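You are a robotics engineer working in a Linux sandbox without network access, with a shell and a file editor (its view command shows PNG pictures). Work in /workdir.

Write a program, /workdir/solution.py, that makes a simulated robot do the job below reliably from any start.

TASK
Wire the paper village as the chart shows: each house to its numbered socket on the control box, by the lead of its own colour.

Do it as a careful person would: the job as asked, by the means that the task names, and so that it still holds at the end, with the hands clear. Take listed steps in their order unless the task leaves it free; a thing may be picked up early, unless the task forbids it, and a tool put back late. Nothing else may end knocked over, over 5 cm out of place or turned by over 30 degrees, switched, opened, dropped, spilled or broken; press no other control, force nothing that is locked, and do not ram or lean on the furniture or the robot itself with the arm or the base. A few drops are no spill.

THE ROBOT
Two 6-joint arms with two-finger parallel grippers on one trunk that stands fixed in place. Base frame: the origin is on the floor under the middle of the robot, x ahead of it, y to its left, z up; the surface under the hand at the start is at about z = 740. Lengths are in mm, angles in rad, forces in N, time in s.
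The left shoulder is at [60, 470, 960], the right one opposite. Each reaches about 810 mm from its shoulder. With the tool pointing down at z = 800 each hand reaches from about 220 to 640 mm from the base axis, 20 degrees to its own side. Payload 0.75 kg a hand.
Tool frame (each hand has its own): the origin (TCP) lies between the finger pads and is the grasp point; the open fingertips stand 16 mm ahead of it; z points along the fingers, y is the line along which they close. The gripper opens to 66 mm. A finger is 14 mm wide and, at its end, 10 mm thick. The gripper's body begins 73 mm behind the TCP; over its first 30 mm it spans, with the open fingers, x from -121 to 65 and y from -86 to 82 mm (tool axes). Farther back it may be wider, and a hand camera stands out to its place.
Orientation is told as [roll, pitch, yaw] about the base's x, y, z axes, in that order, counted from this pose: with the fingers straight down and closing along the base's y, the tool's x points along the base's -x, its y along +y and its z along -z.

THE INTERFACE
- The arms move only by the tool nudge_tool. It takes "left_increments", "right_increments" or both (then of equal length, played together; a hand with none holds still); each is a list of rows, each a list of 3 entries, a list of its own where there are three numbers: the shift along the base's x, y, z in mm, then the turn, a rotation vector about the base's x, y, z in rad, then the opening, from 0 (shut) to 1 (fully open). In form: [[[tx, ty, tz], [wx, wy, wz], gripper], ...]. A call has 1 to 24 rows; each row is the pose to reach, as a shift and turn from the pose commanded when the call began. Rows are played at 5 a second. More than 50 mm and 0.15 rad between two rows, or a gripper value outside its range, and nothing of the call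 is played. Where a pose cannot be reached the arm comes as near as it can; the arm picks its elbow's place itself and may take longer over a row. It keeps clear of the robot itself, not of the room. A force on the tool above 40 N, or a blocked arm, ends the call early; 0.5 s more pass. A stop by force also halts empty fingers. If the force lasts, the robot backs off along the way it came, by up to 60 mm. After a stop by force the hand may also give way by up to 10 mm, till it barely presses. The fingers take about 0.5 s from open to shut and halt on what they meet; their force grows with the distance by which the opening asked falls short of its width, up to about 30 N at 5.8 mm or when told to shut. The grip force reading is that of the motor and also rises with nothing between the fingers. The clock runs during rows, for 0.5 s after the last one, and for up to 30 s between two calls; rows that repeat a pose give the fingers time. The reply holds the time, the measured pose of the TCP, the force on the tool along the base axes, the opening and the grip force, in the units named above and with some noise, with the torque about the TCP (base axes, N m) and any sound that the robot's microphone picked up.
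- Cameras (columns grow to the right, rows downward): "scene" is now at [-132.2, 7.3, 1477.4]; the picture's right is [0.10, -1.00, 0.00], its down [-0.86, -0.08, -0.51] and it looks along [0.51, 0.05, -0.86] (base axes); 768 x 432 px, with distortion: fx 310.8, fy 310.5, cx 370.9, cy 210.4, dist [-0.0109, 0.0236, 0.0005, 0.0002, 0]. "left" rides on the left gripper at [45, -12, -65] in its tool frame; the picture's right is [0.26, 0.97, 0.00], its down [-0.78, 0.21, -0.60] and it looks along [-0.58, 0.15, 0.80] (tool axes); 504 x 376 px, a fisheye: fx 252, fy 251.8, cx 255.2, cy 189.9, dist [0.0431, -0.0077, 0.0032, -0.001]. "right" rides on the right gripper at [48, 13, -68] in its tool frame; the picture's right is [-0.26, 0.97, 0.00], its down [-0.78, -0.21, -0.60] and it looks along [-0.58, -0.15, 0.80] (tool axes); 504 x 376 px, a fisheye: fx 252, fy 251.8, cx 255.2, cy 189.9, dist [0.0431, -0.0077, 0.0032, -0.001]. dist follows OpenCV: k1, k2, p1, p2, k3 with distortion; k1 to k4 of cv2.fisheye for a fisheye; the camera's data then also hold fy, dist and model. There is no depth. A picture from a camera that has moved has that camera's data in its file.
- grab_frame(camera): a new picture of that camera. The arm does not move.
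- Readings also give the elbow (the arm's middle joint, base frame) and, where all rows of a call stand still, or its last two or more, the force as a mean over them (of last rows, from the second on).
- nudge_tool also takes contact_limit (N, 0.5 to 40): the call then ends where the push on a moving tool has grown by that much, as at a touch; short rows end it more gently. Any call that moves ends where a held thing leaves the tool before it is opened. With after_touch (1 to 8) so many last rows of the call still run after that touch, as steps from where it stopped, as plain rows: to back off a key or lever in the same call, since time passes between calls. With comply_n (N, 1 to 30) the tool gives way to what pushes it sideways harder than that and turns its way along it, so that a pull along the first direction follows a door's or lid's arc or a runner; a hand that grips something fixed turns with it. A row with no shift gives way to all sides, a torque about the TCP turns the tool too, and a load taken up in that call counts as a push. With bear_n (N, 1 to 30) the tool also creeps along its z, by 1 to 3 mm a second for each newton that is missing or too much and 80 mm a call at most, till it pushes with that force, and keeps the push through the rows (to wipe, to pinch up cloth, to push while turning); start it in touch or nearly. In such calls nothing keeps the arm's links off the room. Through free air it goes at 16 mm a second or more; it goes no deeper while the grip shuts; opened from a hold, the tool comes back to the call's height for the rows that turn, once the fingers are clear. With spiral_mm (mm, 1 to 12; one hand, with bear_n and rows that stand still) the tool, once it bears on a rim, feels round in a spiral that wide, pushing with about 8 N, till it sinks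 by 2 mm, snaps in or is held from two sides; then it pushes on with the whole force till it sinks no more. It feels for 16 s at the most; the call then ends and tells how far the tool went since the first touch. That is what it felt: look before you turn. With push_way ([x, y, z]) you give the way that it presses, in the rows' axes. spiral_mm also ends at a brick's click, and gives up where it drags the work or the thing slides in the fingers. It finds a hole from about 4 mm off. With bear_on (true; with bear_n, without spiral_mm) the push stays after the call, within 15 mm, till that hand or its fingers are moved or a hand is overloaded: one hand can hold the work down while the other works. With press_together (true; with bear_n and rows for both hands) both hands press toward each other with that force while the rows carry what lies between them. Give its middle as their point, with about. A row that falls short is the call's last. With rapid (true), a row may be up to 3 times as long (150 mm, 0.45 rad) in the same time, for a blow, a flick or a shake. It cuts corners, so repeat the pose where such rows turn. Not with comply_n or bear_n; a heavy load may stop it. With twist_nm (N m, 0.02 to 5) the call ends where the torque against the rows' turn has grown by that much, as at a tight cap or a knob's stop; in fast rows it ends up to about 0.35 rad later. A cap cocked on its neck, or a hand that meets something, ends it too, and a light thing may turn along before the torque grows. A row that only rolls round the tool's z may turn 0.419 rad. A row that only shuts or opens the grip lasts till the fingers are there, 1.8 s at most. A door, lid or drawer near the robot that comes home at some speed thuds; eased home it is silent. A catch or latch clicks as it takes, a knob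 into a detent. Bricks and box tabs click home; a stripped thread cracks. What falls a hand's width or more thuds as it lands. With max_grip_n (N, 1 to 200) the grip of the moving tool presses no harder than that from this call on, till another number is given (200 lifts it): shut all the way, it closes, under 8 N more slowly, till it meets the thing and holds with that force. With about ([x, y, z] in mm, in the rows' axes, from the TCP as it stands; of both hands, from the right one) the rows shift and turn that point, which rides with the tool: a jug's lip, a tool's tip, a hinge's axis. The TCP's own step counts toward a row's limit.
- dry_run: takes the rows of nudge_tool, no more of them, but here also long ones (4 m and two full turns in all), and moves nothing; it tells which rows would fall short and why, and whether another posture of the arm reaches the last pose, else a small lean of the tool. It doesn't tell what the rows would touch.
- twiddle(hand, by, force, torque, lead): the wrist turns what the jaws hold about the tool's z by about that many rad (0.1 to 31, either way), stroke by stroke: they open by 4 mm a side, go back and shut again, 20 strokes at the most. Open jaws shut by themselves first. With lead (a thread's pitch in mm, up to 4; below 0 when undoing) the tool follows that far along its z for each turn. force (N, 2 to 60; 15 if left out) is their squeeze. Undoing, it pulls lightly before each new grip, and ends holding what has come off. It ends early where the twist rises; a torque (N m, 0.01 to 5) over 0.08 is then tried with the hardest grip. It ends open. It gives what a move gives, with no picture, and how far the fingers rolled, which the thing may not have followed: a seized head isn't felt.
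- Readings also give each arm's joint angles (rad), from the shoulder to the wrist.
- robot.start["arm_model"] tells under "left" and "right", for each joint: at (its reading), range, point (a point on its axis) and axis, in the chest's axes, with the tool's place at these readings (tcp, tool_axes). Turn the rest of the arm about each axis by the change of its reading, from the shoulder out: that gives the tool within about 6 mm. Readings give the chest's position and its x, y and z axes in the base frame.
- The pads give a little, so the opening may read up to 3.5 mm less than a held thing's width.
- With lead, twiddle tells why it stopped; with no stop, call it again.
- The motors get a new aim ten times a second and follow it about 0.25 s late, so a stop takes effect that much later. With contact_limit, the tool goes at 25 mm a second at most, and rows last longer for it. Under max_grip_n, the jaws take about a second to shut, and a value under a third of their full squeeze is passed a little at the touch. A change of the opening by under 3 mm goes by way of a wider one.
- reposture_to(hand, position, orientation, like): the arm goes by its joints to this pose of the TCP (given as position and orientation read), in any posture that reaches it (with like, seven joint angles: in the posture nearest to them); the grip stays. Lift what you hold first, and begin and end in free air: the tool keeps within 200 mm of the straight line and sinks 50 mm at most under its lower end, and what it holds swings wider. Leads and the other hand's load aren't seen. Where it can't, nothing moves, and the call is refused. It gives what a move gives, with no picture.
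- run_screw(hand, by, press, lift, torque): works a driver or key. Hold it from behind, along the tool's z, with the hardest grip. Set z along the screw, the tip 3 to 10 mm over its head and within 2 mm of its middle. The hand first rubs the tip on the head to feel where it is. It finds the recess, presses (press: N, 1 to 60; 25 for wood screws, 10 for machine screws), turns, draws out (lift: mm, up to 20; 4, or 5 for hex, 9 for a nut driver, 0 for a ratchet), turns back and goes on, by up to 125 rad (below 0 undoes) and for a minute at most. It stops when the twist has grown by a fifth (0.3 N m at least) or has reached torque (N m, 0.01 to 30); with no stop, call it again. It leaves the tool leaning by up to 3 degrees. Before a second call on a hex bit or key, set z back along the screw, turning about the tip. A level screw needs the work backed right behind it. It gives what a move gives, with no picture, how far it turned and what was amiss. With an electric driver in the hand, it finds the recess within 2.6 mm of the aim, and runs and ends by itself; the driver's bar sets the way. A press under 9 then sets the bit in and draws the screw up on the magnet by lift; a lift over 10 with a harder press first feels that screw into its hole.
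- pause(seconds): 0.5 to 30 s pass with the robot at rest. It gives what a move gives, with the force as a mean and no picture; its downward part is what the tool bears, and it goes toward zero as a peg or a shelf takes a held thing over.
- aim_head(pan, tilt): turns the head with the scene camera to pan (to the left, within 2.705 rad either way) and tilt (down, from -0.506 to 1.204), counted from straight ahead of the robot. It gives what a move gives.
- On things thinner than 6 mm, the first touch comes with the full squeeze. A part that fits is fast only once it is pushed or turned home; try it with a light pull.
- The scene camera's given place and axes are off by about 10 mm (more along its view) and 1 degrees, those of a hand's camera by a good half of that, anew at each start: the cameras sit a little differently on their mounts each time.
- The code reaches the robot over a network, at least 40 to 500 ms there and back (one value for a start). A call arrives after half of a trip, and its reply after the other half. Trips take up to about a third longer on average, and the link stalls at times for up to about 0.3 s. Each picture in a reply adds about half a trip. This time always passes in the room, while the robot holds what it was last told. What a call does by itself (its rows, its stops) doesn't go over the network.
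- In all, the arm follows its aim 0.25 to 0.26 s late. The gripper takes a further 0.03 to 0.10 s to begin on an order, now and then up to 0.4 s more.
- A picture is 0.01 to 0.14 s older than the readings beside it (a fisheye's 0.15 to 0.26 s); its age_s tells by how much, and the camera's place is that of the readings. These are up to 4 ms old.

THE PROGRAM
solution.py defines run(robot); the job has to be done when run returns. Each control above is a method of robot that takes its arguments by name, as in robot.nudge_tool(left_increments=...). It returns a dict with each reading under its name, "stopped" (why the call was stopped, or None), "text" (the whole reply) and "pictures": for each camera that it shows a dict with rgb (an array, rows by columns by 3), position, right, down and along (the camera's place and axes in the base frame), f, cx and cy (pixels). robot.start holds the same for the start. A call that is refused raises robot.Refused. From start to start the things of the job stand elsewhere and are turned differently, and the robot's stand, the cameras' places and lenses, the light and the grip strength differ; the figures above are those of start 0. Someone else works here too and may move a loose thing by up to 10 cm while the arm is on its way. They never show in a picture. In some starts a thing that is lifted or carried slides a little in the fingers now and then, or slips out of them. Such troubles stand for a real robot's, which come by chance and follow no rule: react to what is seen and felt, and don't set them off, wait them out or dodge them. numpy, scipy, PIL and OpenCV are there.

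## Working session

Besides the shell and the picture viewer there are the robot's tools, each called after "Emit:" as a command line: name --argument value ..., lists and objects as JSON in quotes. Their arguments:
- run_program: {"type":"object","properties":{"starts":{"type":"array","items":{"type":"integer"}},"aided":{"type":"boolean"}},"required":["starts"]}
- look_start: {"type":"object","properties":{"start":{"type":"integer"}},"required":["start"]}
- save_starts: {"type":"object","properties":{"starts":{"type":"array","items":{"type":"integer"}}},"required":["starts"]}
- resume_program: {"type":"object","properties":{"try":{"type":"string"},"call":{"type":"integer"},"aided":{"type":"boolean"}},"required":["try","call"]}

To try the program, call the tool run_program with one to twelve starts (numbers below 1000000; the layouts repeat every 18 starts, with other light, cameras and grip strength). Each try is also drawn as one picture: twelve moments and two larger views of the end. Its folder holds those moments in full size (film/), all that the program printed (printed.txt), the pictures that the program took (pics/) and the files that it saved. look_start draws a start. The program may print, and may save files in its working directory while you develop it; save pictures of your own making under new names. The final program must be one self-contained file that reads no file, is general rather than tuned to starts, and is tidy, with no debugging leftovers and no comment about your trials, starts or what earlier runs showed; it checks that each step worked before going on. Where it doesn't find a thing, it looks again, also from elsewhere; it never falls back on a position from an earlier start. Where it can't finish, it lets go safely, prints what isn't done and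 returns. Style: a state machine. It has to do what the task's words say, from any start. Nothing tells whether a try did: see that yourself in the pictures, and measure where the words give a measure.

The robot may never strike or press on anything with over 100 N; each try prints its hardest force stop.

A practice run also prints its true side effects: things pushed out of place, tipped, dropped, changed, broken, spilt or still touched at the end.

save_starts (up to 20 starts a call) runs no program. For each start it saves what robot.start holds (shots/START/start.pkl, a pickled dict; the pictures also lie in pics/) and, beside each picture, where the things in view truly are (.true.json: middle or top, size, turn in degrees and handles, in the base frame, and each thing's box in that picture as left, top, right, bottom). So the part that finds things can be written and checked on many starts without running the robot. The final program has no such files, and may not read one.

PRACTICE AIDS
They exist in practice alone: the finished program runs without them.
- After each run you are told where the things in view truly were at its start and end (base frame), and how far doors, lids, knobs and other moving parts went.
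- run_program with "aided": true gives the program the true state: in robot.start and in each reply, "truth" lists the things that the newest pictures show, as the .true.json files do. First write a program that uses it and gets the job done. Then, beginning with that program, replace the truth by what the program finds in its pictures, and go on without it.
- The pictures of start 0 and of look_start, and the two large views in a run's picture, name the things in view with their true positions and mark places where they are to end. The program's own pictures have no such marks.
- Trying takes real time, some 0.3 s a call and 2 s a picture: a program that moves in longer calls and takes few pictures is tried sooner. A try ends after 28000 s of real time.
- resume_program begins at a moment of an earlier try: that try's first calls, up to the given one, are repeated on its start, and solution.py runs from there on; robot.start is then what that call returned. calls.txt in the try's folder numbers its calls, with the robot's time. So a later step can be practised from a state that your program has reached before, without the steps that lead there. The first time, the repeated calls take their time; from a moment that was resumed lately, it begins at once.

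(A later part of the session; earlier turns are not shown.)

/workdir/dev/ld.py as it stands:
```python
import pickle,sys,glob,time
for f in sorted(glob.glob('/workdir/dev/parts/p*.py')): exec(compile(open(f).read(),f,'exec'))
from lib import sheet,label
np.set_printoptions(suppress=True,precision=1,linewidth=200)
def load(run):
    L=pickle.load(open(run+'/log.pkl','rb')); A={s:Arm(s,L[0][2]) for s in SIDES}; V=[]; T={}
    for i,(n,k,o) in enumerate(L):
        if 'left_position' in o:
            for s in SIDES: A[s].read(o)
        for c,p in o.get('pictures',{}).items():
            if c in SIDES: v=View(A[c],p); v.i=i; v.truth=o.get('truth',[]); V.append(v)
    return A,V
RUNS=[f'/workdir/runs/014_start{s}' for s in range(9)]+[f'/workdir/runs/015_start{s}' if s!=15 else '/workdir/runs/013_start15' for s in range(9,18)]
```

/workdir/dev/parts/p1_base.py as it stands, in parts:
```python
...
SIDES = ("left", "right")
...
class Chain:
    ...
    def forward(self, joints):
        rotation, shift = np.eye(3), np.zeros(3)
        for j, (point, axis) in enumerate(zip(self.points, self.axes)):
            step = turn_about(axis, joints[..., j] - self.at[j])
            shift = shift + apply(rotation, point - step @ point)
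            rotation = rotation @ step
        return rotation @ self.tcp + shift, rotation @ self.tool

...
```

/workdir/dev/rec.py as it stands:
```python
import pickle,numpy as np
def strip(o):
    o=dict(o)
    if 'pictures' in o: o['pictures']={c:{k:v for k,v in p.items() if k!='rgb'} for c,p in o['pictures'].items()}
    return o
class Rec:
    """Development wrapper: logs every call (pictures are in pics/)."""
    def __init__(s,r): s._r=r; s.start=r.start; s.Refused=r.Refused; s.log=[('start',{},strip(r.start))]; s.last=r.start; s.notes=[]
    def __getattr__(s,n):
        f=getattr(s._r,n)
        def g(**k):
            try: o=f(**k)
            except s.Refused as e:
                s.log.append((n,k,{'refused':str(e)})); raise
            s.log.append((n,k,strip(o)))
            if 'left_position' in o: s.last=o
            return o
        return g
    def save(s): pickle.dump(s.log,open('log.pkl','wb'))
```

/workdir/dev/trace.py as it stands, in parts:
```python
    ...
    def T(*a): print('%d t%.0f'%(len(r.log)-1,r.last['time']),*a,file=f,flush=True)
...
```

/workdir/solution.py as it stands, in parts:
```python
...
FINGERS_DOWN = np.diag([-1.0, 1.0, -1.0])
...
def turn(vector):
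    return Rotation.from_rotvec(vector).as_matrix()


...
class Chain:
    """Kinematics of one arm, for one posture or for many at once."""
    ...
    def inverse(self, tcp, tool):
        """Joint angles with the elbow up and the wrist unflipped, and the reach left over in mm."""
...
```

```bash
cd /workdir; cut -c1-200 runs/011_start0/printed.txt | head -30; cat runs/012_start0/solution.py | cut -c1-200| head -40;  cut -c1-200 runs/012_start0/printed.txt | head -40; cd dev; python - <<'E'
from ld import *
L=pickle.load(open('/workdir/runs/007_start0/log.pkl','rb')); S=L[0][2]
s='left'; ch=Chain(S['arm_model'][s],np.array(S['chest position']))
def meas(o): return np.array(o[s+'_position']),Rotation.from_euler('xyz',o[s+'_orientation']).as_matrix()@FINGERS_DOWN
p,R=meas(S); qm=ch.inverse(p,R)[0]; qc=qm; pm=p
for i,(n,k,o) in enumerate(L[:50]):
    if s+'_position' not in o: continue
    rows=k.get(s+'_increments')
    if rows: p,R=p+rows[-1][0],turn(rows[-1][1])@R
    c=ch.inverse(p,R)[0]; q=ch.inverse(*meas(o))[0]
    print(i,n[:3],'dc',(c-qc)*1e3,'dq',(q-qm)*1e3,'dp',meas(o)[0]-pm,np.array(o[s+'_wrist_force']))
    qc,qm,pm=c,q,meas(o)[0]
E
```

```text
(0, 0) [-1.4  0.3  0. ] [1.8 0.2 0.6] [-6.3  4.1  2. ] [11.4  0.2  0.5] [-20.3   8.1   4.6] [([458.0, 170.0, 774.0], -89.0, 90)] ['heard: snap']
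(2, 0) [-2.5  2.2  0.4] [ 2.5  2.  -0.3] [-5.4  3.2  2.5] [11.3  0.2  0.2] [-16.5   6.2   4. ] [([458.0, 170.0, 774.0], -89.0, 90)] ['heard: snap']
(-2, 0) [-3.3 -2.9 -0.1] [ 2.6 -1.7 -0.3] [-6.3  4.1  1.1] [ 4.1 -2.  -0.9] [-28.4  12.   11.4] [([450.0, 168.0, 773.0], -87.0, 91)] []
(0, 2) [-2.1 -0.1  2.5] [2.5 0.  1.1] [-5.   4.4  1.8] [11.5  0.  -0. ] [-17.6   6.3   1.7] [([458.0, 170.0, 774.0], -86.0, 92)] ['heard: snap']
(0, -2) [-1.4 -0.9 -0.7] [ 2.4 -0.7 -2.2] [-4.5  2.5  3.4] [ 4.  -1.1 -3.1] [-27.4  12.    9.5] [([450.0, 169.0, 771.0], -82.0, 94)] []
(3, 0) [-1.8  2.4  0.5] [ 2.3  3.4 -0.4] [-6.4  3.5  1.4] [11.6  0.7 -1.3] [-15.3   4.3  -0.5] [([457.0, 170.0, 772.0], -81.0, 95)] ['heard: snap']
(-3, 0) [-1.4 -3.6  0.6] [ 1.6 -2.3 -1.4] [-3.5  4.   1.9] [11.7 -0.2 -1.4] [-18.9   6.7   3.9] [([457.0, 170.0, 772.0], -81.0, 95)] ['heard: snap']
(0, 3) [-1.8 -0.4  3.6] [2.7 0.6 2.1] [-5.6  3.3  2.1] [10.5  0.2 -0.8] [-13.3   3.6  -3.1] [([456.0, 170.0, 773.0], -84.0, 93)] ['heard: snap']
(0, -3) [-1.3  0.1 -3.5] [ 2.3 -0.1 -2.4] [-2.9  2.   1.4] [11.6  0.1 -1.5] [-19.2   6.8   5.5] [([457.0, 170.0, 772.0], -81.0, 95)] ['heard: snap']
(4, 0) [-2.2  5.   0.1] [2.  3.2 0. ] [-4.9  3.3  1.5] [11.4  0.6 -0.7] [-12.1   1.9  -1.8] [([457.0, 170.0, 773.0], -84.0, 94)] ['heard: snap']
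(-4, 0) [-2.  -3.5 -0.8] [ 2.7 -5.1 -0.1] [-5.7  3.7  1.2] [ 3.3 -7.1 -1.4] [-24.7   8.8   6.8] [([449.0, 162.0, 772.0], -85.0, 93)] []
(0, 4) [-3.4  0.1  2.5] [ 2.5 -0.7  4.6] [-3.5  3.6  1.8] [ 3.9 -3.3  2.3] [-25.7   8.7   6.1] [([449.0, 166.0, 776.0], -85.0, 93)] []
(0, -4) [-1.5 -0.2 -4. ] [ 2.1 -0.  -4.3] [-4.2  3.1  2.1] [ 4.1 -1.2 -3.8] [-27.1  12.5   8.2] [([449.0, 169.0, 770.0], -84.0, 93)] []
import sys; sys.path.insert(0,'/workdir/dev')
from ctl import *
np.set_printoptions(suppress=True,precision=1,linewidth=200)
KJ=np.array([130,300,240,150,115,100.])
def run(robot):
    b=B(robot); A=Arm(b,'left',DQ); A.g=0; A.lag=np.array([0,.012,0,0,0,0])
    th=np.radians(20); a=np.array([1.,0,0]); R=grip(a,th)
    hole=np.array([470.6,169.7,772.3]); tcp=hole-a*23-R[:,2]*11+[0,-0.2,1]
    for dy,dz in [(0,0),(2.5,0),(-2.5,0),(0,2.5),(0,-2.5),(3.5,0),(-3.5,0),(0,3.5),(0,-3.5),(3,3),(-3,3),(3,-3)]:
        d=np.array([0,dy,dz])
        A.move(tcp+d+[-12,0,0],R); A.move(tcp+d+[-7,0,0],R); A.move(tcp+d+[-3,0,0],R);  o=A.move(tcp+d+[0,0,0],R); e0=A.p-tcp; t0=o['time']; t=tr(o,'yellow')[:1]
        o=b.call('nudge_tool',left_increments=[[[0,0,0],[0,0,0],0]]*6,bear_n=16,push_way=[1,0,0],spiral_mm=4); A.read(); e2=A.p-tcp
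        print((dy,dz),e0,t,e2,A.F,tr(o,'yellow')[:1],notes(o),round(o['time']-t0,1))
        o=b.call('nudge_tool',left_increments=[[[-5*i,0,0],[0,0,0],0] for i in range(1,9 if e2[0]>7 else 5)]); A.read(); A.lag=A.play*np.array([1,-1,1,0,0,0])
    b.save()
5 nudge_tool t 37.0 stop stopped in row 6 (left hand): it sank and bears again, or is held from two sides; the commanded pose is now the measured one
(0, 0) [0.4 0.5 0.5] [([447.0, 170.0, 774.0], -89.0, 90)] [11.3  0.   0.4] [-12.5   6.6   4.9] [([458.0, 170.0, 774.0], -93.0, 89)] ['the left tool went since the first touch: [6.1, 0.1, 0.5]', 'heard
11 nudge_tool t 49.3 stop stopped in row 6 (left hand): it sank and bears again, or is held from two sides; the commanded pose is now the measured one
(2.5, 0) [0.2 1.6 0.8] [([447.0, 171.0, 775.0], -88.0, 91)] [11.5 -0.1  0.6] [-12.3   6.3   4.8] [([458.0, 170.0, 774.0], -94.0, 88)] ['the left tool went since the first touch: [6.1, -0.1, 0.4]', 'he
17 nudge_tool t 72.7 stop stopped in row 6 (left hand): it sank and bears again, or is held from two sides; the commanded pose is now the measured one
(-2.5, 0) [-0.3 -2.5 -0.2] [([446.0, 167.0, 774.0], -90.0, 90)] [12.7  0.2 -0.1] [-13.1   2.3  -0.1] [([458.0, 170.0, 774.0], -90.0, 91)] ['the left tool went since the first touch: [10.6, 4.6, 2.7]',
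23 nudge_tool t 85.0 stop stopped in row 6 (left hand): it sank and bears again, or is held from two sides; the commanded pose is now the measured one
(0, 2.5) [ 0.2 -0.   2.7] [([446.0, 170.0, 777.0], -81.0, 95)] [12.   0.1 -0.7] [-12.2   6.7   3.9] [([458.0, 170.0, 773.0], -86.0, 92)] ['the left tool went since the first touch: [6.1, 0.1, 0.6]', '
29 nudge_tool t 99.2 stop stopped in row 6 (left hand): it sank and bears again, or is held from two sides; the commanded pose is now the measured one
(0, -2.5) [ 0.4 -0.5 -2.1] [([446.0, 169.0, 772.0], -82.0, 94)] [11.9 -0.2 -1.6] [-12.    6.3   5.7] [([457.0, 170.0, 772.0], -81.0, 95)] ['the left tool went since the first touch: [7.8, 1.5, 0.8]', 
35 nudge_tool t 111.1 stop stopped in row 6 (left hand): it sank and bears again, or is held from two sides; the commanded pose is now the measured one
(3.5, 0) [0.7 2.  0.1] [([447.0, 172.0, 775.0], -79.0, 97)] [11.9  0.  -1.3] [-11.    5.8   4.4] [([458.0, 170.0, 773.0], -85.0, 93)] ['the left tool went since the first touch: [5.7, 0.0, 0.6]', 'hea
41 nudge_tool t 130.0 stop stopped in row 6 (left hand): it sank and bears again, or is held from two sides; the commanded pose is now the measured one
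(-3.5, 0) [-0.9 -4.4 -0.6] [([445.0, 166.0, 774.0], -82.0, 94)] [13.1  0.1  0.1] [-12.5   2.3  -0.4] [([458.0, 170.0, 774.0], -91.0, 89)] ['the left tool went since the first touch: [10.3, 5.0, 2.9]',
47 nudge_tool t 143.6 stop stopped in row 6 (left hand): it sank and bears again, or is held from two sides; the commanded pose is now the measured one
(0, 3.5) [-1.4  1.2  2.3] [([444.0, 171.0, 776.0], -82.0, 95)] [12.2  0.1 -0.9] [-11.3   5.2   4.7] [([458.0, 170.0, 773.0], -87.0, 92)] ['the left tool went since the first touch: [5.8, -0.1, 0.6]', 
53 nudge_tool t 158.6 stop stopped in row 6 (left hand): it sank and bears again, or is held from two sides; the commanded pose is now the measured one
(0, -3.5) [-0.4 -0.4 -3.4] [([445.0, 169.0, 771.0], -84.0, 94)] [12.1 -0.1 -1.7] [-11.7   4.4   5.1] [([457.0, 170.0, 772.0], -82.0, 95)] ['the left tool went since the first touch: [8.2, 0.3, 1.7]', 
59 nudge_tool t 171.3 stop stopped in row 6 (left hand): it sank and bears again, or is held from two sides; the commanded pose is now the measured one
(3, 3) [0.3 3.  2.3] [([446.0, 173.0, 776.0], -78.0, 97)] [12.2 -0.1 -1.1] [-12.2   6.1   3.5] [([458.0, 170.0, 773.0], -85.0, 93)] ['the left tool went since the first touch: [6.1, -0.2, 0.7]', 'hear
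65 nudge_tool t 188.5 stop stopped in row 6 (left hand): it sank and bears again, or is held from two sides; the commanded pose is now the measured one
(-3, 3) [-0.9 -2.3  3.3] [([445.0, 167.0, 777.0], -82.0, 95)] [13.   0.7 -0.1] [-11.8   2.1   0.4] [([458.0, 170.0, 774.0], -91.0, 90)] ['the left tool went since the first touch: [9.8, 4.8, -0.4]', '
71 nudge_tool t 205.9 stop stopped in row 6 (left hand): it sank and bears again, or is held from two sides; the commanded pose is now the measured one
(3, -3) [ 0.4  3.6 -3.3] [([446.0, 173.0, 771.0], -83.0, 94)] [12.  -0.1 -2.9] [-12.7   4.    5.8] [([457.0, 170.0, 771.0], -77.0, 98)] ['the left tool went since the first touch: [7.8, -0.4, 0.5]', '
0 sta dc [0. 0. 0. 0. 0. 0.] dq [0. 0. 0. 0. 0. 0.] dp [0. 0. 0.] [0.4 0.3 0.2]
1 pau dc [0. 0. 0. 0. 0. 0.] dq [ 0.  -0.7  1.4  2.8 -1.2  1.3] dp [-0.5 -0.3 -0.1] [ 0.7 -2.1  1.7]
2 nud dc [  61.6  187.2  462.6 -469.2 -826.   345.9] dq [  55.1  161.1  489.  -472.9 -842.6  340. ] dp [  56.1  -10.6 -204.1] [0.4 0.  1.9]
3 pau dc [0. 0. 0. 0. 0. 0.] dq [ 1.1  0.9  1.3 -5.6 -0.6  2.8] dp [ 0.   0.2 -0.5] [ 0.  -0.1  1.8]
4 pau dc [0. 0. 0. 0. 0. 0.] dq [-0.1  0.2 -0.2  1.8  2.4 -1.3] dp [-0.3  0.4 -0.2] [ 0.3 -0.1  2.7]
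5 pau dc [0. 0. 0. 0. 0. 0.] dq [ 0.1 -0.4  2.  -0.4 -2.1 -1. ] dp [-0.2  0.1 -0.3] [-1.4 -0.3  2.7]
6 pau dc [0. 0. 0. 0. 0. 0.] dq [ 0.2 -0.2  1.2 -0.4 -0.8  0.8] dp [-0.2  0.1 -0.2] [ 1.  -0.1  1.7]
7 pau dc [0. 0. 0. 0. 0. 0.] dq [ 1.3  2.3 -0.7  0.3  3.1  0.6] dp [-0.8  0.2 -1.1] [-0.6  0.   2. ]
8 nud dc [-4.3  3.9 -7.5  1.9  1.6 -6.4] dq [ 0.4  1.6 -0.3 -1.3  0.9  1.7] dp [-0.1  0.2 -0.7] [-3.8  5.5  1. ]
9 nud dc [-4.3  4.  -7.6  1.9  1.6 -6.4] dq [-0.8  4.9 -6.1  2.4 -0.5 -6.4] dp [ 0.8 -1.1 -0.9] [-4.1  5.9  1.8]
10 nud dc [-4.3  4.  -7.7  2.   1.7 -6.4] dq [-2.5  2.9 -5.5  2.8  1.  -8.7] dp [ 1.4 -0.3 -0.1] [-4.   6.   0.9]
11 nud dc [-4.2  4.1 -7.8  2.   1.7 -6.4] dq [-6.   6.4 -9.5  2.   0.5 -7.9] dp [ 3.4  0.1 -0.7] [-4.1  6.   1.2]
12 pau dc [0. 0. 0. 0. 0. 0.] dq [-0.2  0.4 -1.1  0.3  0.6 -0.7] dp [ 0.2 -0.1  0.1] [-4.   6.1  1. ]
14 nud dc [ 4.2 -4.1  7.8 -2.  -1.7  6.4] dq [-0.1  0.4 -0.8  0.2  0.3 -0.3] dp [ 0.1 -0.1  0. ] [-0.6  2.8  0.9]
15 nud dc [ 4.3 -4.   7.7 -2.  -1.7  6.4] dq [-0.4 -0.7  1.6  0.2 -2.1  1.7] dp [ 0.   0.1 -0.1] [ 0.8 -1.   0.3]
16 nud dc [ 4.3 -4.   7.6 -1.9 -1.6  6.4] dq [ 1.9  0.9 10.4 -4.2 -0.3 12. ] dp [-2.2  2.6 -3.3] [ 2.2 -4.  -0.5]
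17 nud dc [ 4.3 -3.9  7.5 -1.9 -1.6  6.4] dq [ 6.5 -0.3  4.9 -2.4 -2.4  7.4] dp [-3.1 -1.2 -1.1] [ 1.9 -3.8 -0.8]
18 pau dc [0. 0. 0. 0. 0. 0.] dq [ 0.3 -0.3  0.6 -0.2 -0.1  0.5] dp [-0.2  0.   0. ] [ 2.3 -3.2 -1.3]
20 nud dc [ 4.3 -3.9  7.5 -1.9 -1.5  6.4] dq [ 2.  -0.5  9.8 -1.3 -0.4  3.9] dp [-2.4  2.1 -2.5] [ 4.  -5.8 -2.6]
21 nud dc [ 4.4 -3.8  7.4 -1.9 -1.5  6.4] dq [ 5.2 -0.2  5.3 -2.1 -0.4  7.9] dp [-2.8 -0.2 -1.3] [ 4.9 -6.8 -2.3]
22 nud dc [ 4.4 -3.8  7.3 -1.9 -1.4  6.4] dq [ 6.7  0.3  3.  -2.7  1.5  9.1] dp [-3.  -0.9 -0.9] [ 4.8 -6.7 -3. ]
23 nud dc [ 4.4 -3.8  7.2 -1.8 -1.4  6.4] dq [ 2.3 -3.1  6.2  0.4  0.5  2.9] dp [-1.9  0.8 -0.2] [ 4.8 -6.7 -2.5]
24 pau dc [0. 0. 0. 0. 0. 0.] dq [ 0.5 -1.1  2.1  0.3 -2.6  0.6] dp [-0.4 -0.2  0. ] [ 3.2 -6.  -3.2]
26 nud dc [-4.4  3.8 -7.2  1.8  1.4 -6.4] dq [ 0.2 -0.5  0.2  0.1  0.3 -0. ] dp [-0.1  0.   0.2] [ 1.5 -2.5 -2.4]
27 nud dc [-4.4  3.8 -7.3  1.9  1.4 -6.4] dq [ 0.4 -0.6  1.1 -2.6 -1.5  0.5] dp [ 0.1 -0.1  0.2] [ 0.3  0.3 -2.3]
28 nud dc [-4.4  3.8 -7.4  1.9  1.5 -6.4] dq [-0.2  0.5 -4.3  2.6  0.2 -6. ] dp [ 0.5 -1.2  0.8] [-2.   1.9 -1.3]
29 nud dc [-4.3  3.9 -7.5  1.9  1.5 -6.4] dq [-3.6  0.8 -9.8  1.7  2.  -7.5] dp [ 2.9 -1.3  2.3] [-2.3  3.1 -1.2]
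30 pau dc [0. 0. 0. 0. 0. 0.] dq [-1.3 -0.7 -2.5 -0.  -1.1 -2.2] dp [ 1.1 -0.6  1.1] [-3.   3.3  0. ]
32 nud dc [-2.7 -6.2 11.8 -1.9 -6.1  0.6] dq [-1.5  0.5 -0.9  0.5 -0.4 -0. ] dp [0.7 0.2 0. ] [ 2.1 -5.2 -1.1]
33 nud dc [-2.8 -6.1 11.7 -1.9 -6.   0.6] dq [-3.6  0.4  8.4 -0.4 -5.5 -0.1] dp [ 0.2  2.7 -2.5] [ 2.6 -4.8 -1.5]
34 nud dc [-2.8 -6.  11.6 -1.9 -6.   0.6] dq [-3.6 -0.   9.3  0.4 -5.5 -2.4] dp [-0.1  2.9 -2.6] [ 4.  -6.7 -2.7]
35 nud dc [-2.8 -6.  11.5 -1.9 -5.9  0.5] dq [-2.6 -8.8 16.5 -2.4 -9.6  0. ] dp [-0.6  2.9  0.1] [ 3.5 -6.  -3. ]
36 pau dc [0. 0. 0. 0. 0. 0.] dq [-0.1 -0.4  0.4  0.  -0.  -0.1] dp [0.  0.1 0.1] [ 3.  -5.4 -3. ]
38 nud dc [  2.8   6.  -11.5   1.9   5.9  -0.5] dq [-0.3  0.9 -2.1 -0.4  3.6  1.5] dp [0.3 0.3 0.1] [ 1.  -0.5 -3.4]
39 nud dc [  2.8   6.  -11.6   1.9   6.   -0.6] dq [-0.4 -0.8 -7.9  1.4  6.7 -0.5] dp [ 1.2 -1.1  2.5] [-1.4  2.3 -1.5]
40 nud dc [  2.8   6.1 -11.7   1.9   6.   -0.6] dq [  0.9   0.5 -11.3   1.3   7.4  -0.9] dp [ 1.2 -2.2  2.8] [-3.   3.8  0.1]
41 nud dc [  2.7   6.2 -11.8   1.9   6.1  -0.6] dq [  0.3   0.2 -11.6   0.7   6.2   0.6] dp [ 1.6 -2.3  3.1] [-3.   5.9  0.8]
42 pau dc [0. 0. 0. 0. 0. 0.] dq [-0.4 -0.5  0.6  0.8 -2.1 -0.9] dp [ 0.1 -0.2  0.1] [-3.6  5.4  1. ]
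44 nud dc [  2.7   6.2 -11.9   1.9   6.1  -0.7] dq [  0.5   4.  -11.8   2.3   5.6  -1.9] dp [ 1.1 -2.1  1.1] [-3.   5.6  2.1]
45 nud dc [  2.7   6.3 -12.    1.8   6.2  -0.7] dq [  2.5   6.1 -10.5  -0.1   5.4   2.6] dp [ 0.2 -2.1 -0.2] [-3.3  5.2  0.4]
46 nud dc [  2.7   6.3 -12.2   1.8   6.2  -0.7] dq [ 2.3  4.7 -8.6  1.3  4.3 -0.1] dp [-0.1 -1.9 -0.1] [-4.2  5.7  1.3]
47 nud dc [  2.7   6.4 -12.3   1.8   6.3  -0.8] dq [  1.6   9.8 -17.6   2.8   7.6  -3. ] dp [ 1.  -3.1 -0.3] [-4.2  5.6  0.7]
48 pau dc [0. 0. 0. 0. 0. 0.] dq [ 0.8  0.7 -1.3  0.1  0.9  0.4] dp [-0.2 -0.4  0. ] [-1.9  4.9  1.6]
```

```bash
cd /workdir/dev; cat > fr4.py <<'E'
from ld import *
np.set_printoptions(precision=2)
def jac(ch,q):
    p,R=ch.forward(q+np.r_[np.zeros((1,6)),np.eye(6)*1e-4])
    return np.r_[(p[1:]-p[0]).T/1e-4/1000,Rotation.from_matrix(R[1:]@R[0].T).as_rotvec().T/1e-4]
for run in ['007_start0','011_start0','010_start0']:
 L=pickle.load(open('/workdir/runs/%s/log.pkl'%run,'rb')); S=L[0][2]
 for s in SIDES:
  ch=Chain(S['arm_model'][s],np.array(S['chest position']))
  def meas(o): return np.array(o[s+'_position']),Rotation.from_euler('xyz',o[s+'_orientation']).as_matrix()@FINGERS_DOWN
  p,R=meas(S); X=[];Y=[]
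  for i,(n,k,o) in enumerate(L):
    if s+'_position' not in o: continue
    rows=k.get(s+'_increments')
    if rows: p,R=p+rows[-1][0],turn(rows[-1][1])@R
    if o['stopped']: break
    c=ch.inverse(p,R)[0]; q=ch.inverse(*meas(o))[0]
    if i>(2 if run[2]!='0' else 1) and rows and (run!='010_start0' or i>18): X.append(c-q); Y.append(-jac(ch,q).T@np.r_[o[s+'_wrist_force'],o[s+'_torque']])
  if len(X)<10: continue
  X=np.array(X);Y=np.array(Y)
  if run[:3]=='007': X=X[:90];Y=Y[:90]
  print(run,s,len(X),'K',np.array([np.polyfit(X[:,j],Y[:,j],1)[0] for j in range(6)]),'Kinv',np.array([1/np.polyfit(Y[:,j],X[:,j],1)[0] for j in range(6)]),'range tau',np.ptp(Y,axis=0),'range lag',np.ptp(X,axis=0)*1e3)
E
python fr4.py; cut -c1-150 ../runs/010_start0/printed.txt
```

```text
007_start0 left 88 K [ 30.52  27.34 167.18  -3.26 -94.79   4.91] Kinv [ 265.9   147.47  212.71 -808.41 -597.33   16.29] range tau [1.91 3.26 4.31 0.71 2.8  0.24] range lag [17.13 34.47 29.12 17.01 18.52 20.37]
007_start0 right 88 K [ 31.4   45.33 157.65  -2.33 -44.37   2.89] Kinv [ 140.08  130.41  203.39 -218.16 -547.7    15.25] range tau [1.61 3.26 3.77 0.6  1.79 0.26] range lag [17.52 28.99 29.47 50.67 17.79 56.96]
011_start0 left 89 K [ 65.98  28.87 219.1   42.29  96.16   3.31] Kinv [ 76.94 157.5  239.89  70.35 268.65  14.34] range tau [ 4.87  5.36 10.78  2.23  5.91  0.22] range lag [65.2  31.61 48.82 43.49 44.3  31.09]
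010_start0 left 32 K [ 52.99  62.85 270.28  56.65 124.2    6.99] Kinv [ 97.26 365.82 279.57  72.44 171.09  72.83] range tau [ 2.49  5.22 10.23  1.79  6.03  0.28] range lag [32.84 34.5  40.55 29.95 44.77 13.07]
  settle [[0.6, -1.4, 0.6], [-1.4, 1.7, -0.5], [2.1, -2.2, 1.1], [-0.3, 0.9, -0.6]] [ 5.5 12.5  5.1]
down [-0.3  0.3  0.5] [-3.4  5.9  9.3]
shut [-2.7 -0.4  0.2] [-5.8  3.8 11.9] 11.8 [([289.0, 228.0, 747.0], 12.0, 91), ([372.0, -288.0, 747.0], 6.0, 90)]
[292.8 224.3 817. ] [([292.0, 228.0, 807.0], 12.0, 91), ([374.0, -282.0, 747.0], 14.0, 90)]
  settle [[0.5, 1.4, -0.2], [-0.5, -0.3, -0.1]] [ 5.6 12.5  5.1]
[-4.5 -0.3 -0.1] [([442.0, 170.0, 773.0], -88.0, 90), ([374.0, -282.0, 747.0], 14.0, 90)]
19 [-2.   0.3  0.5] [-4.4  3.9  1.3] [([445.0, 170.0, 774.0], -88.0, 91)] []
20 [-0.5  0.   1.3] [-4.2  4.2  2. ] [([446.0, 170.0, 775.0], -88.0, 91)] []
21 [0.7 0.  0.8] [-5.   3.   0.5] [([448.0, 170.0, 774.0], -88.0, 91)] []
22 [ 2.3 -0.4  0.5] [-5.9  4.6  3.6] [([449.0, 170.0, 774.0], -88.0, 91)] []
23 [ 3.4 -0.3  0.4] [-5.8  4.4  2.9] [([450.0, 170.0, 774.0], -89.0, 90)] []
24 [ 4.2 -0.3  0.4] [-8.2  5.6  4.2] [([451.0, 170.0, 774.0], -89.0, 90)] []
25 [ 5.5 -0.3  0.6] [-10.2   7.1   6.1] [([452.0, 170.0, 774.0], -89.0, 90)] []
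26 [ 6.7 -0.4  0.6] [-13.3   8.    7.3] [([453.0, 170.0, 774.0], -89.0, 90)] []
27 [ 7.5 -0.4  0.6] [-14.7   9.5   8.4] [([454.0, 170.0, 774.0], -89.0, 90)] []
28 [10.4 -0.5  0.6] [-11.8   6.9   6.4] [([457.0, 170.0, 774.0], -89.0, 90)] ['heard: snap']
29 [11.4 -0.4  0.6] [-14.    9.4   8.1] [([458.0, 170.0, 774.0], -89.0, 90)] []
30 [11.5 -0.4  0.6] [-16.5   9.4   9.9] [([458.0, 170.0, 774.0], -90.0, 90)] []
31 [11.7 -0.5  0.4] [-21.5  12.9  14.7] [([458.0, 170.0, 774.0], -89.0, 90)] []
32 [11.8 -0.6  0.3] [-22.9  12.4  14.3] [([458.0, 170.0, 774.0], -89.0, 90)] []
34 [11.8 -0.6  0.2] [-17.3   8.1  16. ] [([458.0, 170.0, 774.0], -88.0, 91)] []
35 [11.8 -0.6  0.2] [-13.6   5.7  13.3] [([458.0, 170.0, 774.0], -88.0, 91)] []
36 [11.4 -0.6  0.1] [-9.1  2.8 12.7] [([458.0, 170.0, 774.0], -87.0, 91)] []
37 [11.2 -0.4  0.1] [-7.1  1.5 10.5] [([458.0, 170.0, 773.0], -86.0, 91)] []
38 [11.2 -0.4  0. ] [-4.6  0.   8.8] [([458.0, 170.0, 773.0], -86.0, 92)] []
39 [11.  -0.4  0. ] [-0.2 -1.   6.2] [([458.0, 170.0, 773.0], -85.0, 92)] []
40 [10.8 -0.3  0. ] [ 1.9 -3.1  5.4] [([458.0, 170.0, 773.0], -85.0, 92)] []
41 [10.6 -0.3 -0.1] [ 5.2 -4.7  1.3] [([458.0, 170.0, 773.0], -84.0, 92)] []
42 [10.4 -0.1 -0.1] [ 9.  -6.4  0.1] [([458.0, 170.0, 773.0], -84.0, 93)] []
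43 [10.2 -0.  -0.3] [12.  -7.6 -2.9] [([457.0, 170.0, 773.0], -84.0, 93)] []
44 [ 5.8 -0.1 -0.5] [ 7.5 -4.6 -0.5] [([453.0, 170.0, 773.0], -84.0, 93)] []
45 [-1.5  2.4 -2.7] [ 2.7 -4.  -1.5] [([445.0, 172.0, 771.0], -85.0, 92)] ['heard: pop']
46 [-4.3  3.9 -4.9] [ 4.5 -2.7 -1.5] [([443.0, 174.0, 768.0], -85.0, 92)] []
47 [-7.2  4.5 -6.6] [ 5.2 -2.9 -3.2] [([440.0, 175.0, 767.0], -86.0, 92)] []
48 [-9.7  5.  -7.7] [ 4.7 -4.5 -3.4] [([437.0, 175.0, 766.0], -86.0, 92)] []
49 [-12.4   5.6  -7.5] [ 5.3 -4.5 -3.5] [([434.0, 176.0, 766.0], -86.0, 91)] []
50 [-14.8   5.2  -7.3] [ 5.3 -4.2 -3.3] [([432.0, 175.0, 766.0], -86.0, 92)] []
51 [-17.3   4.4  -7.1] [ 4.4 -4.5 -3.1] [([429.0, 175.0, 766.0], -86.0, 92)] []
```

```bash
cd /workdir/dev; ls -la . parts; cat build.sh; cat opts.py; wc -l parts/*.py; cat t11.py
```

```text
.:
total 561140
drwxr-xr-x 6 agent agent      4096 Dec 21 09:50 .
drwxr-xr-x 8 agent agent      4096 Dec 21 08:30 ..
drwxr-xr-x 2 agent agent      4096 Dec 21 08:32 __pycache__
-rw-r--r-- 1 agent agent      1882 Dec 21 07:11 ba0.py
-rw-r--r-- 1 agent agent    120216 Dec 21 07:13 ba1.pkl
-rw-r--r-- 1 agent agent      2575 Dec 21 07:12 ba1.py
-rwxr-xr-x 1 agent agent       165 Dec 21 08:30 build.sh
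-rw-r--r-- 1 agent agent 574036486 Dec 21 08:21 cal.pkl
-rw-r--r-- 1 agent agent     46531 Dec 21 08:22 col.pkl
-rw-r--r-- 1 agent agent      3556 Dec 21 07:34 ctl.py
-rw-r--r-- 1 agent agent       913 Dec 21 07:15 exp.py
-rw-r--r-- 1 agent agent     69602 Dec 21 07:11 ff.pkl
-rw-r--r-- 1 agent agent      1436 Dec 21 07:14 fing0.py
-rw-r--r-- 1 agent agent      1381 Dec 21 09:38 fr.py
-rw-r--r-- 1 agent agent       904 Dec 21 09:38 fr2.py
-rw-r--r-- 1 agent agent      1040 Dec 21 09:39 fr3.py
-rw-r--r-- 1 agent agent      1272 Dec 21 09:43 fr4.py
-rw-r--r-- 1 agent agent       712 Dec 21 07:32 hand0.py
-rw-r--r-- 1 agent agent       907 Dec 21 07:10 holes0.py
-rw-r--r-- 1 agent agent    120867 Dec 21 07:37 id0.pkl
-rw-r--r-- 1 agent agent      1142 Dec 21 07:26 id0.py
-rw-r--r-- 1 agent agent      1333 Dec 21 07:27 id1.py
-rw-r--r-- 1 agent agent      1787 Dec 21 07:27 id2.py
-rw-r--r-- 1 agent agent      1026 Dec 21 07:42 id3.py
-rw-r--r-- 1 agent agent      1349 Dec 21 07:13 kin0.py
-rw-r--r-- 1 agent agent       766 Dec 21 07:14 kin1.py
-rw-r--r-- 1 agent agent       686 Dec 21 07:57 lay.py
-rw-r--r-- 1 agent agent      1419 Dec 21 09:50 ld.py
-rw-r--r-- 1 agent agent      4346 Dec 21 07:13 lib.py
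-rw-r--r-- 1 agent agent       150 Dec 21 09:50 opts.py
drwxr-xr-x 2 agent agent      4096 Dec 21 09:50 parts
drwxr-xr-x 2 agent agent      4096 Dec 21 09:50 parts_016
-rw-r--r-- 1 agent agent      1037 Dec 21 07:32 plug0.py
-rw-r--r-- 1 agent agent       774 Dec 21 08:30 rec.py
-rw-r--r-- 1 agent agent      1179 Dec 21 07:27 rect0.py
-rw-r--r-- 1 agent agent       228 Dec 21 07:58 sh1.py
-rw-r--r-- 1 agent agent       259 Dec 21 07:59 sh2.py
-rw-r--r-- 1 agent agent       648 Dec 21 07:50 show11.py
-rw-r--r-- 1 agent agent       264 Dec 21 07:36 show9.py
-rw-r--r-- 1 agent agent      1209 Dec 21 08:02 t1.py
-rw-r--r-- 1 agent agent      1473 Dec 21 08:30 t10.py
-rw-r--r-- 1 agent agent      1021 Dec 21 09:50 t11.py
-rw-r--r-- 1 agent agent       432 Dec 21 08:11 t2.py
-rw-r--r-- 1 agent agent       651 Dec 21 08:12 t3.py
-rw-r--r-- 1 agent agent      2659 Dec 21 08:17 t4.py
-rw-r--r-- 1 agent agent       905 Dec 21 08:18 t5.py
-rw-r--r-- 1 agent agent      3569 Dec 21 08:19 t6.py
-rw-r--r-- 1 agent agent       683 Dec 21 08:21 t7.py
-rw-r--r-- 1 agent agent      1505 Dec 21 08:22 t8.py
-rw-r--r-- 1 agent agent       846 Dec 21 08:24 t9.py
-rw-r--r-- 1 agent agent      3506 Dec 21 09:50 trace.py
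-rw-r--r-- 1 agent agent       962 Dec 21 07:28 tri0.py
drwxr-xr-x 2 agent agent      4096 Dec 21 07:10 v

parts:
total 88
drwxr-xr-x 2 agent agent  4096 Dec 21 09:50 .
drwxr-xr-x 6 agent agent  4096 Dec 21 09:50 ..
-rw-r--r-- 1 agent agent  5027 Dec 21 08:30 p1_base.py
-rw-r--r-- 1 agent agent  4961 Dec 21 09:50 p2_arm.py
-rw-r--r-- 1 agent agent  5014 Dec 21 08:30 p3_see.py
-rw-r--r-- 1 agent agent  4652 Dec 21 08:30 p4_cal.py
-rw-r--r-- 1 agent agent  9642 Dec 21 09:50 p5_plug.py
-rw-r--r-- 1 agent agent  2491 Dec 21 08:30 p6_chart.py
-rw-r--r-- 1 agent agent  9223 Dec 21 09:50 p7_room.py
-rw-r--r-- 1 agent agent 20374 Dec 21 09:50 p8_job.py
#!/bin/sh
cd /workdir/dev; cat parts/p*.py > /workdir/solution.py
[ "$1" = final ] || cat trace.py >> /workdir/solution.py
python -m py_compile /workdir/solution.py
TMAX=190; NMAX=3
STATES='find_village measure_arms read_chart look_over_table tug approach grasp carry insert let_go lay_down recover inspect finish'
  132 parts/p1_base.py
  112 parts/p2_arm.py
  118 parts/p3_see.py
   99 parts/p4_cal.py
  200 parts/p5_plug.py
   46 parts/p6_chart.py
  178 parts/p7_room.py
  426 parts/p8_job.py
 1311 total
from ld import *
A,get,L,S=views('016_start0')
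W=dict(zip(HOUSES+SOCKETS,'red yellow blue green pink yellow green pink red blue'.split()))
idx=[i for i,l in enumerate(L) if l[0]=='grab_frame']; print(idx[:20])
C=pickle.load(open('cal.pkl','rb'))
for k,(A,V,vil) in enumerate(C):
    t0=time.time()
    j=Wiring.__new__(Wiring); j.village=vil; j.arms=[A['left'],A['right']]; j.seated=set(); j.wanted=W; j.counts=Counter(); j.bad_places={c:np.zeros((0,3)) for c in COLOURS}
    for a in j.arms: a.joints=a.solve(j.perches()[a])[0]
    j.table=Table(vil,set(),list(COLOURS))
    for v in V[-4:]+V[:2]: j.table.add(v)
    found={c:j.table.plugs(c)[:2] for c in COLOURS}; t1=time.time()
    s=j.choose_step(found)
    print(k,'%.1f %.1f'%(t1-t0,time.time()-t1),[len(f) for f in found.values()],type(s).__name__,s.arm.side,s.colour,(s.point[:2],round(np.degrees(s.yaw)),s.target[:2]) if isinstance(s,Tug) else (s.plug.centre,s.hole),np.degrees(s.stance),round(s.cost,1),[to_village(vil,p.centre)[:2] for p in found[s.colour]])
```

```bash
cd /workdir/dev/parts; cat p1*.py p2*.py
```

```text
import re
from collections import Counter
from functools import cached_property
from itertools import combinations, product

import cv2
import numpy as np
from scipy import ndimage
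from scipy.optimize import least_squares, linear_sum_assignment
from scipy.spatial.transform import Rotation

SIDES = ("left", "right")
UP = np.array([0.0, 0.0, 1.0])
FINGERS_DOWN = np.diag([-1.0, 1.0, -1.0])
JOINTS = [0, 1, 3, 4, 5, 6]
GRASP = np.array([0.0, 0.0, 11.0])


# ---------------------------------------------------------------- geometry

def unit(v):
    return v / np.linalg.norm(v, axis=-1, keepdims=True)


def turn(vector):
    return Rotation.from_rotvec(vector).as_matrix()


def turn_about(axis, angles):
    return turn(np.multiply.outer(angles, axis))


def apply(matrix, vector):
    return (matrix @ vector[..., None])[..., 0]


def transposed(matrix):
    return np.swapaxes(matrix, -1, -2)


def wrap(angle):
    return (angle + np.pi) % (2 * np.pi) - np.pi


def angle_about(axis, a, b):
    return np.arctan2(np.cross(a, b) @ axis, (a * b).sum(-1) - (a @ axis) * (b @ axis))


def heading(yaw):
    return np.stack([np.cos(yaw), np.sin(yaw), np.zeros_like(yaw)], -1)


def frame_of(pose):
    """TCP and tool axes of a pose.

    A pose is [x, y, z, yaw, lean, roll]: the point between the fingertips that a plug's axis runs through, the
    heading of that axis, the lean of the fingers toward the pin, and their roll about the axis.
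    """
    pose = np.asarray(pose, float)
    axes = Rotation.from_euler("ZXY", pose[..., [3, 5, 4]] * [1, 1, -1]).as_matrix() @ FINGERS_DOWN
    return pose[..., :3] - axes @ GRASP, axes


def pose_of(tcp, axes):
    yaw, roll, pitch = Rotation.from_matrix(axes @ FINGERS_DOWN).as_euler("ZXY")
    return np.r_[tcp + axes @ GRASP, yaw, -pitch, roll]


def shifted(pose, shift):
    return pose + np.r_[shift, 0.0, 0.0, 0.0]


class Chain:
    """Kinematics of one arm, for one posture or for many at once."""

    def __init__(self, model, chest):
        self.at = np.array(model["at"])[JOINTS]
        self.range = np.array(model["range"])[JOINTS]
        self.points = np.array(model["point"])[JOINTS] + chest
        self.axes = unit(np.array(model["axis"])[JOINTS])
        self.tcp = np.array(model["tcp"]) + chest
        self.tool = Rotation.from_matrix(np.array(model["tool_axes"]).T).as_matrix()

    def forward(self, joints):
        rotation, shift = np.eye(3), np.zeros(3)
        for j, (point, axis) in enumerate(zip(self.points, self.axes)):
            step = turn_about(axis, joints[..., j] - self.at[j])
            shift = shift + apply(rotation, point - step @ point)
            rotation = rotation @ step
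        return rotation @ self.tcp + shift, rotation @ self.tool

    def inverse(self, tcp, tool):
        """Joint angles with the elbow up and the wrist unflipped, and the reach left over in mm."""
        axis = self.axes
        shoulder, elbow, wrist = self.points[[1, 2, 4]]
        upper, fore = elbow - shoulder, wrist - elbow
        whole = tool @ self.tool.T
        goal = tcp + whole @ (wrist - self.tcp) - shoulder
        span, a, b = np.linalg.norm(goal, axis=-1), np.linalg.norm(upper), np.linalg.norm(fore)
        bend = angle_about(axis[2], upper, fore)
        d0 = angle_about(axis[0], upper + fore, goal)
        d2 = np.sign(bend) * np.arccos(np.clip((span**2 - a * a - b * b) / (2 * a * b), -1, 1)) - bend
        d1 = angle_about(axis[1], upper + turn_about(axis[2], d2) @ fore, apply(turn_about(axis[0], -d0), goal))
        rest = transposed(turn_about(axis[0], d0) @ turn_about(axis[1], d1) @ turn_about(axis[2], d2)) @ whole
        kink = angle_about(axis[4], axis[3], axis[5])
        d4 = np.sign(kink) * np.arccos(np.clip(rest @ axis[5] @ axis[3], -1, 1)) - kink
        d3 = angle_about(axis[3], turn_about(axis[4], d4) @ axis[5], rest @ axis[5])
        rest = transposed(turn_about(axis[3], d3) @ turn_about(axis[4], d4)) @ rest
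        d5 = angle_about(axis[5], axis[4], rest @ axis[4])
        return wrap(self.at + np.stack([d0, d1, d2, d3, d4, d5], -1)), a + b - span


class Lens:
    """A fisheye camera's mapping between rays and pixels."""

    def __init__(self, picture):
        self.focal = np.array([picture["f"], picture["fy"]])
        self.centre = np.array([picture["cx"], picture["cy"]])
        self.series = np.r_[picture["dist"][3::-1], 1.0]

    def pixels(self, rays):
        radius = np.hypot(rays[..., 0], rays[..., 1]) + 1e-9
        angle = np.arctan2(radius, rays[..., 2])
        scale = angle * np.polyval(self.series, np.minimum(angle, 1.3) ** 2) / radius
        return rays[..., :2] * scale[..., None] * self.focal + self.centre

    def rays(self, pixels):
        plane = (np.asarray(pixels, float) - self.centre) / self.focal
        angle = radius = np.linalg.norm(plane, axis=-1, keepdims=True) + 1e-9
        for _ in range(6):
            angle = radius / np.polyval(self.series, angle**2)
        return np.concatenate([plane / radius * np.sin(angle), np.cos(angle)], -1)


# ---------------------------------------------------------------- the arms

JOINT_PLAY = np.array([5.5, 11.5, 7.0, 2.0, 2.5, 4.5]) / 1000
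JOINT_STIFFNESS = np.array([65.0, 300.0, 230.0, 55.0, 110.0, 15.0]) * 1000
SAG = 9.0
FULL_OPENING = 66.0


def picture_frame(picture):
    axes = np.array([picture["right"], picture["down"], picture["along"]], float).T
    return np.array(picture["position"], float), Rotation.from_matrix(axes).as_matrix()


def route(poses, step):
    """Poses along straight lines through the given ones, a row apart."""
    path = []
    for a, b in zip(poses, poses[1:]):
        count = int(np.ceil(max(np.linalg.norm((b - a)[:3]) / step, np.abs(b - a)[3:].sum() / 0.11, 1)))
        path.extend(np.linspace(a, b, count + 1)[1:])


class Arm:
    """One arm: its readings, and the corrections that lead from them to the true hand and camera."""

    def __init__(self, side, start):
        self.side = side
        self.sign = 1.0 if side == "left" else -1.0
        self.chain = Chain(start["arm_model"][side], np.array(start["chest position"]))
        self.lens = Lens(start["pictures"][side])
        self.errors = np.zeros(12)
        self.fingers = None
        self.sightings = []
        self.white = np.ones(3)
        self.lag = np.zeros(6)
        self.windup = np.zeros(6)
        self.opening = FULL_OPENING
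        self.read(start)
        tcp, tool = self.chain.forward(self.joints)
        place, axes = picture_frame(start["pictures"][side])
        self.mount_place, self.mount_axes = (place - tcp) @ tool, tool.T @ axes
        self.aim = self.pose()
        self.bearing = np.zeros(3)

    def read(self, reply):
        tool = Rotation.from_euler("xyz", reply[self.side + "_orientation"]).as_matrix() @ FINGERS_DOWN
        self.joints = self.chain.inverse(np.array(reply[self.side + "_position"]), tool)[0]
        self.width = reply[self.side + "_gripper_width"]

    def joints_of_picture(self, picture):
        place, axes = picture_frame(picture)
        tool = axes @ self.mount_axes.T
        return self.chain.inverse(place - tool @ self.mount_place, tool)[0]

    def mount(self, errors):
        """The camera's place and axes in the tool frame. Errors are six joint offsets, a shift and a turn."""
        return self.mount_place + errors[6:9], turn(errors[9:12]) @ self.mount_axes

    def camera(self, joints, errors):
        tcp, tool = self.chain.forward(joints + errors[:6])
        place, axes = self.mount(errors)
        return tcp + tool @ place, tool @ axes

    def unwound(self, pose):
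        """The pose with the heading that lies within the travel of the last joint."""
        joints = self.solve(pose)[0]
        near = self.sign * (joints[5] - joints[0])
        return np.r_[pose[:3], near + wrap(pose[3] - near), pose[4:]]

    def frame(self):
        return self.chain.forward(self.joints + self.errors[:6])

    def pose(self):
        return self.unwound(pose_of(*self.frame()))

    def solve(self, poses):
        """Joint readings for true poses, and the reach left over."""
        joints, spare = self.chain.inverse(*frame_of(poses))
        return joints - self.errors[:6], spare

    def reaches(self, poses):
        joints, spare = self.solve(poses)
        within = (joints > self.chain.range[:, 0] + 0.06) & (joints < self.chain.range[:, 1] - 0.06)
        return within.all(-1) & (joints[..., 4] > 0.25) & (spare > 12)

    def origin(self):
        """The pose from which the next motion counts: the true one, but the aim along the way that it bears."""
        pose = self.pose()
        return shifted(pose, (self.aim - pose)[:3] @ self.bearing * self.bearing)

    def note_stop(self):
        """A stop makes the measured pose the commanded one, from which the arm would sag."""
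        self.lag = self.solve(shifted(self.pose(), -SAG * UP))[0] - self.joints
        self.windup = np.zeros(6)
        self.aim = self.pose()

    def rows(self, path, bearing, forces):
        """Rows along the path. Each joint is led by its play, and by its give under the force along the bearing."""
        before = self.solve(self.origin())[0]
        commands = [before + self.lag + self.windup]
        for joints, force in zip(self.solve(path)[0], np.broadcast_to(forces, len(path))):
            levers = (self.chain.forward(joints + 1e-4 * np.eye(6))[0] - self.chain.forward(joints)[0]) / 1e-4
            self.windup = levers @ bearing * force / JOINT_STIFFNESS
            self.lag = np.clip(self.lag + 6 * (joints - before), -JOINT_PLAY, JOINT_PLAY)
            commands.append(joints + self.lag + self.windup)
            before = joints
        self.aim, self.bearing = path[-1], bearing
        tcp, tool = self.chain.forward(np.array(commands))
        turns = Rotation.from_matrix(tool[1:] @ tool[0].T).as_rotvec()
        return [[(p - tcp[0]).tolist(), w.tolist(), self.opening / FULL_OPENING] for p, w in zip(tcp[1:], turns)]
```

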